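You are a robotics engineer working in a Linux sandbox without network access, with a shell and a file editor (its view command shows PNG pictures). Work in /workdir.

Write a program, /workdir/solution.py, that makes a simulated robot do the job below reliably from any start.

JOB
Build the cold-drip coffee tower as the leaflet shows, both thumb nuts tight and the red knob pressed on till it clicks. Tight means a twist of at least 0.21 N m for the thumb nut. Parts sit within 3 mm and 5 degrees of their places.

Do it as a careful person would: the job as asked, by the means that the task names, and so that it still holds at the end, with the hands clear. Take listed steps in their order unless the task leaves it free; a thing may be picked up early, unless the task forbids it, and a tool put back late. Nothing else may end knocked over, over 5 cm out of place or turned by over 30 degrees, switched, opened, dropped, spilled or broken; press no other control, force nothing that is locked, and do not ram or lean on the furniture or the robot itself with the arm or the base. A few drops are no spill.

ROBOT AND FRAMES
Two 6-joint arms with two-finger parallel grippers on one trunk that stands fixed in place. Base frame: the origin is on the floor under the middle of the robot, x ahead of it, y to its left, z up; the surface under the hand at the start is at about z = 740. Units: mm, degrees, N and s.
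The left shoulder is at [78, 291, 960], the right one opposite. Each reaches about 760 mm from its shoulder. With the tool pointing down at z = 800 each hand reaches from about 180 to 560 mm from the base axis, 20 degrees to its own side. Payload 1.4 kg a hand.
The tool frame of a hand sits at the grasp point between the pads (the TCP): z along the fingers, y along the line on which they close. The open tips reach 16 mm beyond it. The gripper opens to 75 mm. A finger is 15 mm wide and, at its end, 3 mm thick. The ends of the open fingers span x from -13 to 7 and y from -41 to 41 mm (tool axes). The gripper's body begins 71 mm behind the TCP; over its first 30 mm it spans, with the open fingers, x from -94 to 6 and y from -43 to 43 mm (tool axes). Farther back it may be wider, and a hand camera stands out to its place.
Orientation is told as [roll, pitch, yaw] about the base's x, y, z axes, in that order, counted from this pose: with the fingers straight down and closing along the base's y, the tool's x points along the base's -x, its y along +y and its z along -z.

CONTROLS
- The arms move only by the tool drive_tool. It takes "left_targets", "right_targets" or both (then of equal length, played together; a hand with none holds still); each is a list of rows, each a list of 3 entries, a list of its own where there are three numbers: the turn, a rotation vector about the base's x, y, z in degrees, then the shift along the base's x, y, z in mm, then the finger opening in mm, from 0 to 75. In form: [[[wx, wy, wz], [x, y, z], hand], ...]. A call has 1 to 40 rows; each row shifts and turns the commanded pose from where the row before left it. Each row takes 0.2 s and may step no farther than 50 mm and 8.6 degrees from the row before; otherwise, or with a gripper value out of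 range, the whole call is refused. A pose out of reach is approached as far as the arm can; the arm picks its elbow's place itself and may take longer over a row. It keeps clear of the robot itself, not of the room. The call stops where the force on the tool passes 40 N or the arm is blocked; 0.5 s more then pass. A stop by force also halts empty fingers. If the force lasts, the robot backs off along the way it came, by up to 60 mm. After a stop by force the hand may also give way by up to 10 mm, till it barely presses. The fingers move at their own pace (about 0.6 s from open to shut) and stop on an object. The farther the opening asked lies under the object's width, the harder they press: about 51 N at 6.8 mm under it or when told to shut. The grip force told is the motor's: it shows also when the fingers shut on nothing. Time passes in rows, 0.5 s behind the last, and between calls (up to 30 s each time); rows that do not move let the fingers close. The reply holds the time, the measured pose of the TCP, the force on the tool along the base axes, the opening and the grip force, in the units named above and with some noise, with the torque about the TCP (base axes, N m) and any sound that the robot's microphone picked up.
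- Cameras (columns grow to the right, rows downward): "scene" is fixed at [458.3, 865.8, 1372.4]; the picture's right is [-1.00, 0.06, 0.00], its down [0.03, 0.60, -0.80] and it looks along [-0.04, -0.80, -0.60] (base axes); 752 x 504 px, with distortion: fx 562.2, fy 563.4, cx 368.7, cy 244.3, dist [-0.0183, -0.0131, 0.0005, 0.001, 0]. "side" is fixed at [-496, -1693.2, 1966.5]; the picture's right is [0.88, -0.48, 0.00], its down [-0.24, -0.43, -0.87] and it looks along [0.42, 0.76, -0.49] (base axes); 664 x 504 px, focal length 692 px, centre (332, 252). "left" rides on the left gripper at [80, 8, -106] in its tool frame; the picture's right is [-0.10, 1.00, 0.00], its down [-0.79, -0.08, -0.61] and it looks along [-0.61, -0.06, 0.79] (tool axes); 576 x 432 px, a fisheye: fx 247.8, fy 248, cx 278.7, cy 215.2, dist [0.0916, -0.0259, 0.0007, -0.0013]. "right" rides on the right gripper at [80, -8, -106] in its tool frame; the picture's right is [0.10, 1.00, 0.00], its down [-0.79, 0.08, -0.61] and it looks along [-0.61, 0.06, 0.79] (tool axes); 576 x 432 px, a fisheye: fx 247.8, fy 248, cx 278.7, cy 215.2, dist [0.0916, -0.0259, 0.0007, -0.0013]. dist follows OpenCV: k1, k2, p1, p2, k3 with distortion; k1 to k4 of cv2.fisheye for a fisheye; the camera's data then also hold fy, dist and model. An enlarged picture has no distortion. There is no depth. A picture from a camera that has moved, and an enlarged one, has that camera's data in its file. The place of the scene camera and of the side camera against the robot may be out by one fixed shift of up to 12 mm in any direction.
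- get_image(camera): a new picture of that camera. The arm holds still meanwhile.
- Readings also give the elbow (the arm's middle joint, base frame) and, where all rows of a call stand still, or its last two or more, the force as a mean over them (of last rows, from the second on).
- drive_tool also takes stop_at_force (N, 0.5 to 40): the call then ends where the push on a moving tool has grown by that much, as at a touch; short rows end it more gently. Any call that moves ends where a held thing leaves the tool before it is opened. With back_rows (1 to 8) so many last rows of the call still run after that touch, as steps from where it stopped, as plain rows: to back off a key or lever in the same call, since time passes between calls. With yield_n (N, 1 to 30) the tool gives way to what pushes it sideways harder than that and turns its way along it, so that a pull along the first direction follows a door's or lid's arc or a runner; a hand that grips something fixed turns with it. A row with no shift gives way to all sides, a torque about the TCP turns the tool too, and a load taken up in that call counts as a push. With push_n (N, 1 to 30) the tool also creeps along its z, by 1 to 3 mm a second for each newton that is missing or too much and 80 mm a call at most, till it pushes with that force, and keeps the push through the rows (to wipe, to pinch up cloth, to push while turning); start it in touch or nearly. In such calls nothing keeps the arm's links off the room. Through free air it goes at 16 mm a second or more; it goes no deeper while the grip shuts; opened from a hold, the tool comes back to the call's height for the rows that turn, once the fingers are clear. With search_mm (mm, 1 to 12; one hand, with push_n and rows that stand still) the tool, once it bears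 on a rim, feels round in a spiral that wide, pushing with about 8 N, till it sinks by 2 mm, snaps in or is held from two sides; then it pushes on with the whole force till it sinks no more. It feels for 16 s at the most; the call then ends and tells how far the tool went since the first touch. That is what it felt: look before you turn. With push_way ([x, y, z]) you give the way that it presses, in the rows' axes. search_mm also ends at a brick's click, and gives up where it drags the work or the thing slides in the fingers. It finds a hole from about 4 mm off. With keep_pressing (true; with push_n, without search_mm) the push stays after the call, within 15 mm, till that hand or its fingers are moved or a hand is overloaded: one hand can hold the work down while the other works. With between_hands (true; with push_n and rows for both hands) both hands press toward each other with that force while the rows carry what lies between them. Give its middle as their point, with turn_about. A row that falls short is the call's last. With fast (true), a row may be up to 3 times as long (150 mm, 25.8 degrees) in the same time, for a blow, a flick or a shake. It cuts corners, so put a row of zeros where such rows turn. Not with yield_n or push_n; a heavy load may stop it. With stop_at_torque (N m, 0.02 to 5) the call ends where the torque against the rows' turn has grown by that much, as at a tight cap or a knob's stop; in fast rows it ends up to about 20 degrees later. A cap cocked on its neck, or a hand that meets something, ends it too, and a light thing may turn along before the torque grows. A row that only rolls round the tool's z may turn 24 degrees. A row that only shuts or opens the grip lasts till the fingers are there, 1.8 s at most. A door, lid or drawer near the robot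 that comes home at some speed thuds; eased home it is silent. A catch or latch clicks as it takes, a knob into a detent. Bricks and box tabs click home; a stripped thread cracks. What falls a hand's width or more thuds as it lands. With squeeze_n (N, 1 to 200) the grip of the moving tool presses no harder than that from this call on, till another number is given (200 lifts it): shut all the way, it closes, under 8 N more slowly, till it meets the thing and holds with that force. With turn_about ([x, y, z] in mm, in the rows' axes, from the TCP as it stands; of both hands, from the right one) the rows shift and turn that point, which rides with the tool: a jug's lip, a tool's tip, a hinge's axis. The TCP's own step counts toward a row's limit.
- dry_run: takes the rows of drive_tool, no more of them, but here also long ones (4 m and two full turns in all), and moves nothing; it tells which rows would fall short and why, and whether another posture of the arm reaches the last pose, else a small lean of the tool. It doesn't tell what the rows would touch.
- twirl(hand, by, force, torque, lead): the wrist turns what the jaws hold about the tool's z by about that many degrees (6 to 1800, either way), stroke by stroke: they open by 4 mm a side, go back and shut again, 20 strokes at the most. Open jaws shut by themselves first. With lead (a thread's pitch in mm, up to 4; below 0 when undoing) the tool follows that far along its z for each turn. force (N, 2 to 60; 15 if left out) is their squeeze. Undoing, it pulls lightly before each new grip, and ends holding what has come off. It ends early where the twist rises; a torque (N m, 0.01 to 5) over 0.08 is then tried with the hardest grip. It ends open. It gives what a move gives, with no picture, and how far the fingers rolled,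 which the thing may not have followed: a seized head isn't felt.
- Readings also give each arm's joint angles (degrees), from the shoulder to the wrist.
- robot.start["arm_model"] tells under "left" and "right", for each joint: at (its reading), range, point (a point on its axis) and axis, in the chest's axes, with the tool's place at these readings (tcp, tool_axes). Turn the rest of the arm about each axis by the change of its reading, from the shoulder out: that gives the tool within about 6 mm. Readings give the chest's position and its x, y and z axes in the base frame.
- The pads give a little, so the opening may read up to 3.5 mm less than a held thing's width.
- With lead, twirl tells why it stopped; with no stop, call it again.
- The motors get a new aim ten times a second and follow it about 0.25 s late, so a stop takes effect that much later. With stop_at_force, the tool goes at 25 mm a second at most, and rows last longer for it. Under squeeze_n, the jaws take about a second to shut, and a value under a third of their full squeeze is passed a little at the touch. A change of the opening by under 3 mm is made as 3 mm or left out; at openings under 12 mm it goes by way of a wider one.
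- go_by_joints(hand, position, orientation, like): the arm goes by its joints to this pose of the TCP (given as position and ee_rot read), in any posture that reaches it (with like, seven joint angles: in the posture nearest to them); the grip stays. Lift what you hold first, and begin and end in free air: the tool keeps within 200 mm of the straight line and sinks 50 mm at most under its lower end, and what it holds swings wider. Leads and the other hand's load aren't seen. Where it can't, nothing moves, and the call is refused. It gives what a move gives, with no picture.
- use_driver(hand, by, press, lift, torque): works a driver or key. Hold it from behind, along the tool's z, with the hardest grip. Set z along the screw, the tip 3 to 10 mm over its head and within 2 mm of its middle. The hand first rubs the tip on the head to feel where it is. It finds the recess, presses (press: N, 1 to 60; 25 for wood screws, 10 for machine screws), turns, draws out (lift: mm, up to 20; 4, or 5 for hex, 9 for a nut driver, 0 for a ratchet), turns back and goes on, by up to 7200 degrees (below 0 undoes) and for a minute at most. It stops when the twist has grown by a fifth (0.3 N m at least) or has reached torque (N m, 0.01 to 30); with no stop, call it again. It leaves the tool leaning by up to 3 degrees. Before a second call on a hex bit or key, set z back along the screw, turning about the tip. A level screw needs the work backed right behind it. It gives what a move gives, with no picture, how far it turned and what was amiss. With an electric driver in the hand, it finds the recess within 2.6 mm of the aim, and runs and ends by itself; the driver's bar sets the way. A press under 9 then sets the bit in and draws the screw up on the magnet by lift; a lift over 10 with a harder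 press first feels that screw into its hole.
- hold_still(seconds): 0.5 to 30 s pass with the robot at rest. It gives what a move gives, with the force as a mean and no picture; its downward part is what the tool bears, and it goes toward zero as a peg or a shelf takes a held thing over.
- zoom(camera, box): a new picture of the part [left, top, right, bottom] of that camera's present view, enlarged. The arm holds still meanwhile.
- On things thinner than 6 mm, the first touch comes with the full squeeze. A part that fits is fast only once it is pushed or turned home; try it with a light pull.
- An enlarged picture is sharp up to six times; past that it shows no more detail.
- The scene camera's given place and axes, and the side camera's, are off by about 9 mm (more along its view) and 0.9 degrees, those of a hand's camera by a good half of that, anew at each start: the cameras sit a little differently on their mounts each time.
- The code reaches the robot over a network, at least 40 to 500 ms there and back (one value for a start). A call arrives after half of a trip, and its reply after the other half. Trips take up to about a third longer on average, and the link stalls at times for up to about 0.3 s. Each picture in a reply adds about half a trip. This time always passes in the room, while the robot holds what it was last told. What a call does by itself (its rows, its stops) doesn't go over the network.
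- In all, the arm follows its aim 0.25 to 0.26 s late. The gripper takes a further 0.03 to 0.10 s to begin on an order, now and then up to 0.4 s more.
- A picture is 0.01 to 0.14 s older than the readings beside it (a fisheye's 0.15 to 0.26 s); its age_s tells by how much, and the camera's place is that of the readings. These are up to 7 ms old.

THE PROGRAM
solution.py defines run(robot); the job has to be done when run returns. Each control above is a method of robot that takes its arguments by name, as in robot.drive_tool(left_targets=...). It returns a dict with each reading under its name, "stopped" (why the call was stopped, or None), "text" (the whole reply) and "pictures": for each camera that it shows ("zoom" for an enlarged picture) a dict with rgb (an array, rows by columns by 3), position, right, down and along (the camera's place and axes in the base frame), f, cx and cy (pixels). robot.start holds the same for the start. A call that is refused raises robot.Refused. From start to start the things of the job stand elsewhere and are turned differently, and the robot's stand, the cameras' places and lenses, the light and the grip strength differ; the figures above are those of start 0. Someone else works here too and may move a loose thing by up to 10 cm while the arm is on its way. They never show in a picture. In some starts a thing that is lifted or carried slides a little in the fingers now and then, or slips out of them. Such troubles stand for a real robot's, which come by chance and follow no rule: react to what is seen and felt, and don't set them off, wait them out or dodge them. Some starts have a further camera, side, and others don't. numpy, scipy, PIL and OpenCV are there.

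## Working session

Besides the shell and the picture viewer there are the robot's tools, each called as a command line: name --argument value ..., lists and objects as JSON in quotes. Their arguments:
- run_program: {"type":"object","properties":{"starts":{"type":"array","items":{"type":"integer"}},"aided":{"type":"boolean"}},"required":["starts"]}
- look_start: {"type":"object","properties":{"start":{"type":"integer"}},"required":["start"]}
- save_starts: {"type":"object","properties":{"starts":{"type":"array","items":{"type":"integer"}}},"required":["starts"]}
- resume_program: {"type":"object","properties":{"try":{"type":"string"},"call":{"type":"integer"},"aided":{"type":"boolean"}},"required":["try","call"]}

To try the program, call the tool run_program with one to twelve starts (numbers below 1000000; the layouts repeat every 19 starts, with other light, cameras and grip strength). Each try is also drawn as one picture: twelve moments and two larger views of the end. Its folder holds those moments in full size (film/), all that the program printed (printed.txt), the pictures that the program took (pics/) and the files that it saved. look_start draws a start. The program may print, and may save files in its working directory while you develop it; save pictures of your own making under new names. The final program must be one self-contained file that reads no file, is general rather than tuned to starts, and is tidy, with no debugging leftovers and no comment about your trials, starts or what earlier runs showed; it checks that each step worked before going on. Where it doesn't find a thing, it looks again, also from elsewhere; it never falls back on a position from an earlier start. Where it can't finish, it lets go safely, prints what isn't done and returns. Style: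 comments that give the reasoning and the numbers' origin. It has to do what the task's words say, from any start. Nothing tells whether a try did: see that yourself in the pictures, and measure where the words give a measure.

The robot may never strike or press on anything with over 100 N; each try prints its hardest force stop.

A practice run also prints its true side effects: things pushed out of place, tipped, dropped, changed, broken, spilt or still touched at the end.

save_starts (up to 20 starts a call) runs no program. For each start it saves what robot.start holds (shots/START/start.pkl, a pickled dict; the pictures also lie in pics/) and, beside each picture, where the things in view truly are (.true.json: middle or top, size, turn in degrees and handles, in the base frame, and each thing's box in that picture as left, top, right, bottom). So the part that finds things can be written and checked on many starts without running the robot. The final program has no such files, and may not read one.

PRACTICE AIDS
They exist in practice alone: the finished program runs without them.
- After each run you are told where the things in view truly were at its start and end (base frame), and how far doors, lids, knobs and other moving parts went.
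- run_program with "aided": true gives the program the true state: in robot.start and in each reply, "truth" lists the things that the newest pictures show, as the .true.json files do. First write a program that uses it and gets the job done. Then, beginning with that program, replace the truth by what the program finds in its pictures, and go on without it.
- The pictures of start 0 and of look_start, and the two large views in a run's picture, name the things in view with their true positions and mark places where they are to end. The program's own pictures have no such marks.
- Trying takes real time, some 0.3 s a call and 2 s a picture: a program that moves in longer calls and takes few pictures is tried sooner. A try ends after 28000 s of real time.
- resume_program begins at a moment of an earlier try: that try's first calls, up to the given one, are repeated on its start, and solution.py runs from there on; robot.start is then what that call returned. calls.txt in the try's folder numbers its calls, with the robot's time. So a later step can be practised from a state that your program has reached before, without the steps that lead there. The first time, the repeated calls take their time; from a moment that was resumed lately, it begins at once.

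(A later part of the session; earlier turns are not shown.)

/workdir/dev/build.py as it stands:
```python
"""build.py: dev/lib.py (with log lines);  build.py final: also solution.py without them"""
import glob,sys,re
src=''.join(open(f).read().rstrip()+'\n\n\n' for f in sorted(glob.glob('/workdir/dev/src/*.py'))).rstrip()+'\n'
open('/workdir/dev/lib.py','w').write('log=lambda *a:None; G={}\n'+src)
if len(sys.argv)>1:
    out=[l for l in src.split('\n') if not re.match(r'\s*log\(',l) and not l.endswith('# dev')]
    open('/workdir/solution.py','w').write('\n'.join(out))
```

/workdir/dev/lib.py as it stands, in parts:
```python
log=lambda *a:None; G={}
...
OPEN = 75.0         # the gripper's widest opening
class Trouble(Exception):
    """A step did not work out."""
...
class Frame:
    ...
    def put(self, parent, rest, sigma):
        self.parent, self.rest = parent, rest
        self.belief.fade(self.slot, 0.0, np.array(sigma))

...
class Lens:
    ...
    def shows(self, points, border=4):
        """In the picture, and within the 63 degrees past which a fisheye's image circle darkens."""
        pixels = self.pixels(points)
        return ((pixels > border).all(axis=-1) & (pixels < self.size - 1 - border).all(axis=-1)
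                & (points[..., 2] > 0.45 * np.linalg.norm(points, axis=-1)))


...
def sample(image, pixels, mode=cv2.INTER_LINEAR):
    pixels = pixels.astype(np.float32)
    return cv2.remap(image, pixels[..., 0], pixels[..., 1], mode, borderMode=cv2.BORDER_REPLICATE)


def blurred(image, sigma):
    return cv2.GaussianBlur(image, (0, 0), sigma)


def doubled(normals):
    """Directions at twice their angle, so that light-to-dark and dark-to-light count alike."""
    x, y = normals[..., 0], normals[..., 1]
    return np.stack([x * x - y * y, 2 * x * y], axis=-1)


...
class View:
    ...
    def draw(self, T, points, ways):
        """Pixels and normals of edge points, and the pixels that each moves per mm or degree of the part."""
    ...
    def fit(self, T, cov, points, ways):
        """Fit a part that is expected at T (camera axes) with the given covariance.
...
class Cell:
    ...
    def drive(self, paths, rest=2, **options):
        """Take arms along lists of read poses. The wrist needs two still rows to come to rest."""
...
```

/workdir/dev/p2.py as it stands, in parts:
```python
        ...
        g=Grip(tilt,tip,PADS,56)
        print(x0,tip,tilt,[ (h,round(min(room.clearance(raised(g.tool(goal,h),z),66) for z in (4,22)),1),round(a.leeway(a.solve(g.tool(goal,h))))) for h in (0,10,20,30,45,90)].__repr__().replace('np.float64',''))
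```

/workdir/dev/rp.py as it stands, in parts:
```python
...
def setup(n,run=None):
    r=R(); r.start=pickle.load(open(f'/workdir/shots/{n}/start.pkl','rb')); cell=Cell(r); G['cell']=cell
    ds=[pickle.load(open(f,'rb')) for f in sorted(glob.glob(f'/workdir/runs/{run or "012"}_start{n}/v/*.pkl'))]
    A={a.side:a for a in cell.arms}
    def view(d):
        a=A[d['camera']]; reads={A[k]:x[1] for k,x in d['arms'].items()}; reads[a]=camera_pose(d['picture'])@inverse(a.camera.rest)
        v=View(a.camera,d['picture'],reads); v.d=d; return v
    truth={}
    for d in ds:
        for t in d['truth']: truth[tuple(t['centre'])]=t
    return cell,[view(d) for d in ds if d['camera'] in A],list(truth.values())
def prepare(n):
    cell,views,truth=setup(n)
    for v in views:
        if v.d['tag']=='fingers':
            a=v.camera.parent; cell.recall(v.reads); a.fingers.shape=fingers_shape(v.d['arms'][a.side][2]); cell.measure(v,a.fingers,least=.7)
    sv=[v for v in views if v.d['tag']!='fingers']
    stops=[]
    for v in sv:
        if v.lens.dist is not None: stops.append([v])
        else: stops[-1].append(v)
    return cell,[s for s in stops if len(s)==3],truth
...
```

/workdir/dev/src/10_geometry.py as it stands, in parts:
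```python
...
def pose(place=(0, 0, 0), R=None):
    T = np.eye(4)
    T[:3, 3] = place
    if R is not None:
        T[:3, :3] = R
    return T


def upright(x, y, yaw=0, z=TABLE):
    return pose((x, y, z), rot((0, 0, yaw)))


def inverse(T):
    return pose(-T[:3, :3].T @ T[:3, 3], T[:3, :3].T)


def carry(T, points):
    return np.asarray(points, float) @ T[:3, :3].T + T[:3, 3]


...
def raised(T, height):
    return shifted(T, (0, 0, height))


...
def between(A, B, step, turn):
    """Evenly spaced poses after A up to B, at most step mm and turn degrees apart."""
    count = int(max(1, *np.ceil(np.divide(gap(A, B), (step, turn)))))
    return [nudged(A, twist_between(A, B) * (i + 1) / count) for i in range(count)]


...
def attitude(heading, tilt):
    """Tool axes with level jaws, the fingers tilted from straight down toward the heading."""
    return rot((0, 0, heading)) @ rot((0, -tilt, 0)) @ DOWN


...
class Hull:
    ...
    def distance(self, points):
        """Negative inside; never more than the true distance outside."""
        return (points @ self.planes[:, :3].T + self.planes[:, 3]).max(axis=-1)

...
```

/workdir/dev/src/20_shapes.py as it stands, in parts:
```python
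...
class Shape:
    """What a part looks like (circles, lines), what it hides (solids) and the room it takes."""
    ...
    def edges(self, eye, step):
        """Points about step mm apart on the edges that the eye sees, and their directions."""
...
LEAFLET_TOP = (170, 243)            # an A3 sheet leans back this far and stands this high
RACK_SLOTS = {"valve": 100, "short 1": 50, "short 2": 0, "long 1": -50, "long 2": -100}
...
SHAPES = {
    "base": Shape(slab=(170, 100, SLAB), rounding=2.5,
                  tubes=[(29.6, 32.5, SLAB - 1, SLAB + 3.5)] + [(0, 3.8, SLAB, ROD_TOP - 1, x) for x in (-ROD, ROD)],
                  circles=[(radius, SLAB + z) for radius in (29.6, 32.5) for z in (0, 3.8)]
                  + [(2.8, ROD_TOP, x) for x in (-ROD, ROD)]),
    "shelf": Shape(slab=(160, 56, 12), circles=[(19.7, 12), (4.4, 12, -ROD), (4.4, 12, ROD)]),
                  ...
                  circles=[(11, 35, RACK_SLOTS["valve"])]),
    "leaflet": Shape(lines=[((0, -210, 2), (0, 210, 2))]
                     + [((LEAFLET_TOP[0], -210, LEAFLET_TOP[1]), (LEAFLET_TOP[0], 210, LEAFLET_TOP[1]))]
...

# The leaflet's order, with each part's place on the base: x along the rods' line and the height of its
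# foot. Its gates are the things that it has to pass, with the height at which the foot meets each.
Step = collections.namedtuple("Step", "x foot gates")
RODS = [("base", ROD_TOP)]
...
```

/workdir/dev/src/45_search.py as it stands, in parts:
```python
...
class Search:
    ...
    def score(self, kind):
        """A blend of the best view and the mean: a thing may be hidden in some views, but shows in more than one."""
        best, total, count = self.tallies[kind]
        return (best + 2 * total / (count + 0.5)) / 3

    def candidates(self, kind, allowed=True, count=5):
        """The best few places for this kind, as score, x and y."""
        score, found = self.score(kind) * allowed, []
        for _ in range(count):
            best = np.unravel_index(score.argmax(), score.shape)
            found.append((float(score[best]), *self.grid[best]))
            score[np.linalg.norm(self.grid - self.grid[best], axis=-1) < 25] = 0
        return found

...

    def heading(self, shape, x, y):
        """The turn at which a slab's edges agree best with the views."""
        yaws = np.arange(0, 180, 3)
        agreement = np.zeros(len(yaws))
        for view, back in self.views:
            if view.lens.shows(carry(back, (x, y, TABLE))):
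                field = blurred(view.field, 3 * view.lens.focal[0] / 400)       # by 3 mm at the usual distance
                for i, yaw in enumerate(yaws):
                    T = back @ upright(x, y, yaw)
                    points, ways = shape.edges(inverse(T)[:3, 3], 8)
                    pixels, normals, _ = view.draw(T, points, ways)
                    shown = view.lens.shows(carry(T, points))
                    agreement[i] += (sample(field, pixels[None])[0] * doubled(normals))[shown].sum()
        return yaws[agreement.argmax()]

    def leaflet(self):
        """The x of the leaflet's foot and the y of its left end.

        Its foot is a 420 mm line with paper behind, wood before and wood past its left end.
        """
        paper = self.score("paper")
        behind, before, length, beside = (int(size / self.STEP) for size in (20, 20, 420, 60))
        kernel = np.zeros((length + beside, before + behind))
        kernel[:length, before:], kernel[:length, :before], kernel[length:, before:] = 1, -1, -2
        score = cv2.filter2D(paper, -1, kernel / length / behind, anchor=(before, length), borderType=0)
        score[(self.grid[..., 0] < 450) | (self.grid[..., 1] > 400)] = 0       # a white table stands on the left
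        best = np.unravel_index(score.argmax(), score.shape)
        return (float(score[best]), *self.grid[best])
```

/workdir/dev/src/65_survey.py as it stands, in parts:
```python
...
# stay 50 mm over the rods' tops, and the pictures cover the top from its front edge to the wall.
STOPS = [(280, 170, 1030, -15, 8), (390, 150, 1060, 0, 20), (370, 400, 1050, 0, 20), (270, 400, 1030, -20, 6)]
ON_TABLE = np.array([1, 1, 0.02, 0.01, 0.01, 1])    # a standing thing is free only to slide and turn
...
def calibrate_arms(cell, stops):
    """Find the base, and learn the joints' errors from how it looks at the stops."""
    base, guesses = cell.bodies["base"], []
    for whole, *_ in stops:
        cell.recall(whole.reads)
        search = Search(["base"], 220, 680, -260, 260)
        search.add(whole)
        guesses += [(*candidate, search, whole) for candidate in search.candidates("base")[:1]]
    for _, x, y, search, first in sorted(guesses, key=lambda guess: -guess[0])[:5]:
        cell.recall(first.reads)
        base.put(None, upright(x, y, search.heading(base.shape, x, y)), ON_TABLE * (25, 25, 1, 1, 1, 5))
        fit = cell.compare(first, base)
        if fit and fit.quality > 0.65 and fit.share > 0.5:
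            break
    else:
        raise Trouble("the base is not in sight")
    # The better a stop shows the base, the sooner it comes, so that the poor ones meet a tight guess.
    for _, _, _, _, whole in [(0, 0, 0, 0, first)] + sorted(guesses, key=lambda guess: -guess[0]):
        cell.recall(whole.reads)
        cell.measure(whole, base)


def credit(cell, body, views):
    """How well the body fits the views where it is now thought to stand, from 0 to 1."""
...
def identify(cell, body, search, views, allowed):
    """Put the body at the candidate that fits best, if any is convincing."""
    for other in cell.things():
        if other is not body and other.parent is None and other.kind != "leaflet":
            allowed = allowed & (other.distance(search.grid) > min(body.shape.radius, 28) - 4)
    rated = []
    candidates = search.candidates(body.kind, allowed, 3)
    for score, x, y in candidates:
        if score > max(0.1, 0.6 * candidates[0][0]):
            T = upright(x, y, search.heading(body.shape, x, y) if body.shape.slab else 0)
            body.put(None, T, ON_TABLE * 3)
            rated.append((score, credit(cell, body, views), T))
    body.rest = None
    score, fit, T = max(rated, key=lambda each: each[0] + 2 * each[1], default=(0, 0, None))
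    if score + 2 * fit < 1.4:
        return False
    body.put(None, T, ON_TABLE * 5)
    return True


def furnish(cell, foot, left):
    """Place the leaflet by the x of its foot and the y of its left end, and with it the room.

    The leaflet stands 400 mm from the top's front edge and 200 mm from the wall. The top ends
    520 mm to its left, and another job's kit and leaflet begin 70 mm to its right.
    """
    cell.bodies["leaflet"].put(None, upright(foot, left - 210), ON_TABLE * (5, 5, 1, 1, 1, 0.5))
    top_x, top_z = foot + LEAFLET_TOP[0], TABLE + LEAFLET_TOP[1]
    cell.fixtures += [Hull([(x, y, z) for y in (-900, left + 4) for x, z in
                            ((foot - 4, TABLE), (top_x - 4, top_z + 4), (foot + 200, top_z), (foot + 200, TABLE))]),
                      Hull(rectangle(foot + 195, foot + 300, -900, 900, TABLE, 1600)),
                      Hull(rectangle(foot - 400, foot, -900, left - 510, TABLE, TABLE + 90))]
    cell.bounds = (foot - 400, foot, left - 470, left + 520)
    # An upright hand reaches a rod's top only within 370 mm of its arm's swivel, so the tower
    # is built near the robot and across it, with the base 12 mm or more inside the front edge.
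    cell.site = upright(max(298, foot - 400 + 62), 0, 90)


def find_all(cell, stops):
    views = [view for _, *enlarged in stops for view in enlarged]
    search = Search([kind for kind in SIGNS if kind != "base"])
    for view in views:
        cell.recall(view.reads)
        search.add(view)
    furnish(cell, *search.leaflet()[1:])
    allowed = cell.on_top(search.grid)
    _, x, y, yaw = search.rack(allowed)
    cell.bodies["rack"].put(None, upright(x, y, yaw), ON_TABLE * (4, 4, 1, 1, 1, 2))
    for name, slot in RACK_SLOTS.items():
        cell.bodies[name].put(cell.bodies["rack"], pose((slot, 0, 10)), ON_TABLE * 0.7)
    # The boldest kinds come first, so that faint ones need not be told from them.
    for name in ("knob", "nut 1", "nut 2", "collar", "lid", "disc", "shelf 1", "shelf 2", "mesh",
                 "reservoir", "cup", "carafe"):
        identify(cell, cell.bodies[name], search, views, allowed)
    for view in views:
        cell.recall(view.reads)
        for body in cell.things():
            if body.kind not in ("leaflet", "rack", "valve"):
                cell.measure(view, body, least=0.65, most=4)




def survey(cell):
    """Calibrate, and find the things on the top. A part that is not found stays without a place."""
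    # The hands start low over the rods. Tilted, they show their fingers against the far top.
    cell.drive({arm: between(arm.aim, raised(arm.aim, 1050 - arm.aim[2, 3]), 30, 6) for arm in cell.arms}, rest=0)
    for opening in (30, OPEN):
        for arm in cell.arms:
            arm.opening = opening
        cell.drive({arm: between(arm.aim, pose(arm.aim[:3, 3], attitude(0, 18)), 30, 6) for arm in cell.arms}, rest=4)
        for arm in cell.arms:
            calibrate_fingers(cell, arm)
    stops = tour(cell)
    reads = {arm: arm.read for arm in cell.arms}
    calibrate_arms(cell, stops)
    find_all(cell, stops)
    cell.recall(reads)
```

View /workdir/pics/m.png

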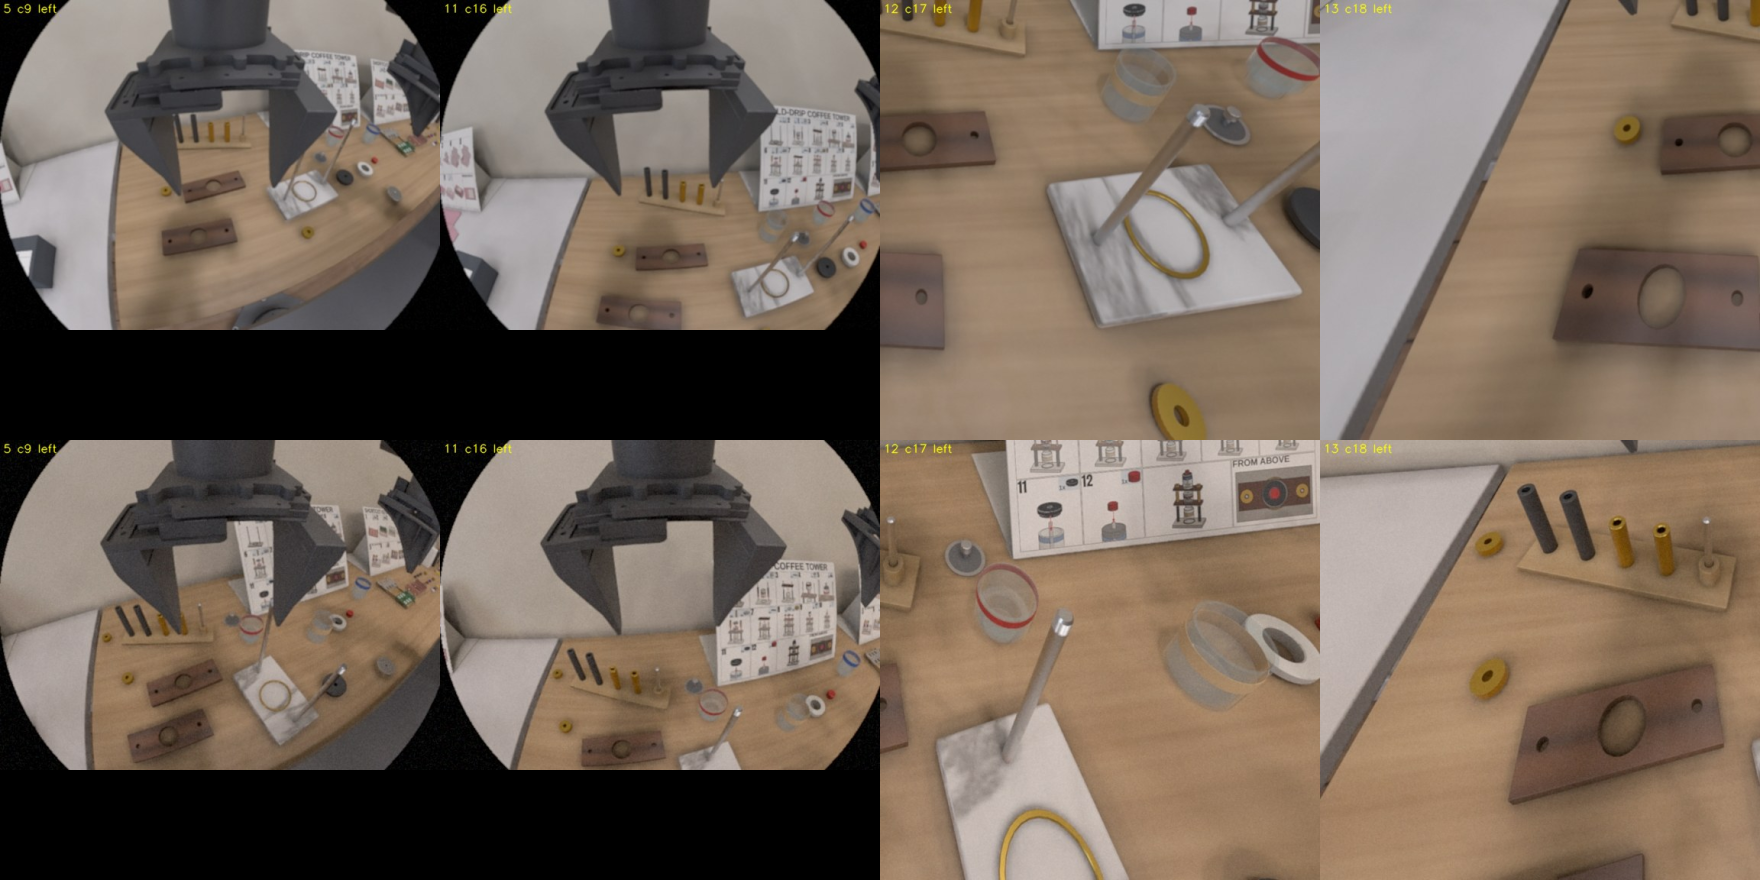

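```bash
cd /workdir; python3 - <<'E'
p='/workdir/dev/src/45_search.py'; s=open(p).read()
old=s[s.index("    def heading(self, shape, x, y):"):s.index("    def leaflet(self):")]
new='''    def best_pose(self, shape, poses, blur=3):
        """Of these poses, the one at which the shape's edges agree best with the views, to within blur mm."""
        agreement = np.zeros(len(poses))
        for view, back in self.views:
            if view.lens.shows(carry(back, [T[:3, 3] for T in poses])).any():
                field = blurred(view.field, blur * view.lens.focal[0] / 400)        # 400 mm is the usual distance
                for i, T in enumerate(back @ np.array(poses)):
                    points, ways = shape.edges(inverse(T)[:3, 3], 8)
                    pixels, normals, _ = view.draw(T, points, ways)
                    shown = view.lens.shows(carry(T, points))
                    agreement[i] += (sample(field, pixels[None])[0] * doubled(normals))[shown].sum()
        return poses[agreement.argmax()]

    def stand(self, shape, x, y):
        """The pose of a part that stands here: a slab's turn is read from its edges."""
        if shape.slab is None:
            return upright(x, y)
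        return self.best_pose(shape, [upright(x, y, yaw) for yaw in range(0, 180, 3)])

'''
s=s.replace(old,new)
s=s.replace('''        """The x of the leaflet's foot and the y of its left end.

        Its foot is a 420 mm line with paper behind, wood before and wood past its left end.
        """''','''        """The x of the leaflet's foot and the y of its left end.

        Its foot is a 420 mm line with paper behind, wood before and wood past its left end. Pale
        parts beside it can pass for paper, so its sloping sides have the last word on the y.
        """''')
s=s.replace('''        best = np.unravel_index(score.argmax(), score.shape)
        return (float(score[best]), *self.grid[best])
''','''        x, y = self.grid[np.unravel_index(score.argmax(), score.shape)]
        sheet = self.best_pose(SHAPES["leaflet"], [upright(x, y - 210 + dy) for dy in range(-120, 61, 3)], blur=6)
        return x, sheet[1, 3] + 210
''')
open(p,'w').write(s)
p='/workdir/dev/src/20_shapes.py'; s=open(p).read()
old=s[s.index('    "leaflet": Shape('):s.index('}\n\n# The leaflet')]
s=s.replace(old,'''    "leaflet": Shape(lines=[((0, y, 2), (LEAFLET_TOP[0], y, LEAFLET_TOP[1])) for y in (-210, 210)]),
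''')
open(p,'w').write(s)
p='/workdir/dev/src/65_survey.py'; s=open(p).read()
s=s.replace("upright(x, y, search.heading(base.shape, x, y))","search.stand(base.shape, x, y)")
s=s.replace("T = upright(x, y, search.heading(body.shape, x, y) if body.shape.slab else 0)","T = search.stand(body.shape, x, y)")
s=s.replace("*search.leaflet()[1:]","*search.leaflet()")
s=s.replace('''STOPS = [(280, 170, 1030, -15, 8), (390, 150, 1060, 0, 20), (370, 400, 1050, 0, 20), (270, 400, 1030, -20, 6)]''',
'''STOPS = [(280, 170, 1030, -15, 8), (390, 150, 1060, 0, 20), (450, 220, 1050, 0, 38), (370, 400, 1050, 0, 20),
         (270, 400, 1030, -20, 6)]''')
old=s[s.index("    _, x, y, yaw = search.rack(allowed)"):s.index("    # The boldest kinds")]
s=s.replace(old,"    identify_rack(cell, search, views, allowed)\n")
s=s.replace('''def furnish(''','''def identify_rack(cell, search, views, allowed):
    """Put the rack, and what stands on it, at the first of a few candidates where the spacers fit."""
    rack, parts = cell.bodies["rack"], [cell.bodies[name] for name in RACK_SLOTS]
    for _ in range(3):
        _, x, y, yaw = search.rack(allowed)
        rack.put(None, upright(x, y, yaw), ON_TABLE * (4, 4, 1, 1, 1, 2))
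        for body in parts:
            body.put(rack, pose((RACK_SLOTS[body.name], 0, 10)), ON_TABLE * 0.7)
        log('rack', x, y, yaw, [round(credit(cell, body, views), 2) for body in parts])
        if np.mean([credit(cell, body, views) for body in parts]) > 0.5:
            return
        allowed = allowed & (rack.distance(search.grid) > 0)
    raise Trouble("the rack with the spacers is not in sight")


def furnish(''')
s=s.replace('''    cell.drive({arm: between(arm.aim, raised(arm.aim, 1050 - arm.aim[2, 3]), 30, 6) for arm in cell.arms}, rest=0)
    for opening in (30, OPEN):
        for arm in cell.arms:
            arm.opening = opening
        cell.drive({arm: between(arm.aim, pose(arm.aim[:3, 3], attitude(0, 18)), 30, 6) for arm in cell.arms}, rest=4)
''','''    for opening in (30, OPEN):
        for arm in cell.arms:
            arm.opening = opening
        cell.drive({arm: between(arm.aim, pose((*arm.aim[:2, 3], 1050), attitude(0, 18)), 20, 6)
                    for arm in cell.arms}, rest=4)
''')
s=s.replace("The hands start low over the rods. Tilted, they show their fingers against the far top.","The hands rise from their start just over the rods. Two openings tell how far the camera is from the fingers.")
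open(p,'w').write(s)
p='/workdir/dev/rp.py'; s=open(p).read()
s=s.replace("""f'/workdir/runs/{run or "012"}_start{n}/v/*.pkl'""","""f'/workdir/runs/01[24]_start{n}/v/*.pkl'""")
s=s.replace("""    for v in views:
        if v.d['tag']=='fingers':""","""    if views[0].d['tag'] is None:
        for v in views[:4]: v.d['tag']='fingers'
    for v in views:
        if v.d['tag']=='fingers':""")
open(p,'w').write(s)
E
python3 dev/build.py; (python3 dev/rp.py 14 1 2 4 6 8 9 0 3 5 > /tmp/a.txt 2>&1 &  python3 dev/rp.py 11 12 15 18 7 10 13 16 17 > /tmp/b.txt 2>&1; wait); cat /tmp/a.txt /tmp/b.txt | sed -E 's/^\[[^]]*\]//; s/np.float64//g' | cut -c1-150
```

```text
Traceback (most recent call last):
  File "/workdir/dev/rp.py", line 33, in <module>
    log('=====',n); cell,stops,truth=prepare(n); calibrate_arms(cell,stops); t=time.time(); find_all(cell,stops)
                                                                                            ~~~~~~~~^^^^^^^^^^^^
  File "/workdir/dev/lib.py", line 1299, in find_all
    identify_rack(cell, search, views, allowed)
    ~~~~~~~~~~~~~^^^^^^^^^^^^^^^^^^^^^^^^^^^^^^
  File "/workdir/dev/lib.py", line 1270, in identify_rack
    raise Trouble("the rack with the spacers is not in sight")
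lib.Trouble: the rack with the spacers is not in sight
 ===== 11
 rack 611.0 228.0 282 [(0.77), (0.87), (0.82), (0.91), (0.9)]
 21.7s [ 196.  596. -516.  474.] shift[ 4.1 -3.3] turn-0.1 base:0.3 long 2:1.4 long 1:1.5 carafe:0.8 shelf 1:0.7 cup:1.7 mesh:1.2 short 2:1.1 short 1:
 ===== 12
 rack 543.5 285.0 278 [(0.71), (0.88), (0.85), (0.95), (0.81)]
 21.1s [ 180.  580. -575.  415.] shift[  7.1 -13.3] turn-1.3 base:7.2 long 2:9.7 long 1:41.0 carafe:6.4 shelf 1:6.4 cup:4.6 mesh:4.3 short 2:9.5 short
 ===== 15
 rack 503.0 324.0 270 [(0.73), (0.88), (0.87), (0.94), (0.93)]
 22.3s [ 145.  545. -456.  534.] shift[-6.8  0.2] turn0.4 base:0.3 long 2:0.9 long 1:0.7 carafe:0.7 shelf 1:0.8 cup:0.6 mesh:0.5 short 2:0.7 short 1:0
 ===== 18
 rack 479.0 225.0 266 [(0.7), (0.89), (0.87), (0.94), (0.93)]
 21.3s [ 112.  512. -606.  384.] shift[5.9 8.1] turn1.6 base:1.4 long 2:1.3 long 1:1.2 carafe:1.7 shelf 1:1.2 cup:0.6 mesh:1.6 short 2:1.1 short 1:1.0
 ===== 7
 rack 513.5 301.5 264 [(0.71), (0.86), (0.9), (0.93), (0.93)]
 21.9s [ 230.  630. -491.  499.] shift[2.3 0.7] turn0.3 base:1.0 long 2:2.7 long 1:1.4 carafe:2.4 shelf 1:2.3 cup:1.6 mesh:1.2 short 2:1.4 short 1:1.3
 ===== 10
 rack 554.0 340.5 270 [(0.85), (0.81), (0.83), (0.94), (0.87)]
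 22.8s [ 196.  596. -425.  565.] shift[-10.3   6.3] turn1.7 base:3.1 long 2:6.0 long 1:6.4 carafe:3.0 shelf 1:5.2 cup:2.6 mesh:2.9 short 2:6.8 short 1
 ===== 13
 rack 518.0 333.0 276 [(0.76), (0.88), (0.85), (0.94), (0.93)]
 21.7s [ 205.  605. -472.  518.] shift[-8.3 -2.5] turn0.0 base:1.7 long 2:3.6 long 1:2.7 carafe:1.6 shelf 1:2.1 cup:1.7 mesh:2.7 short 2:1.9 short 1:1
 ===== 16
 rack 561.5 324.0 294 [(0.83), (0.9), (0.86), (0.93), (0.94)]
 20.6s [ 202.  602. -476.  514.] shift[-2.4  2.7] turn0.1 base:0.8 long 2:1.4 long 1:0.8 carafe:1.4 shelf 1:0.8 cup:0.8 mesh:0.7 short 2:0.7 short 1:1
 ===== 17
 rack 576.5 102.0 288 [(0.84), (0.85), (0.86), (0.93), (0.93)]
 15.8s [ 210.  610. -664.  326.] shift[-5.1 -4.5] turn-0.7 base:0.8 long 2:1.2 long 1:1.4 carafe:0.6 shelf 1:0.8 cup:0.5 mesh:0.6 short 2:0.9 short 1:
```

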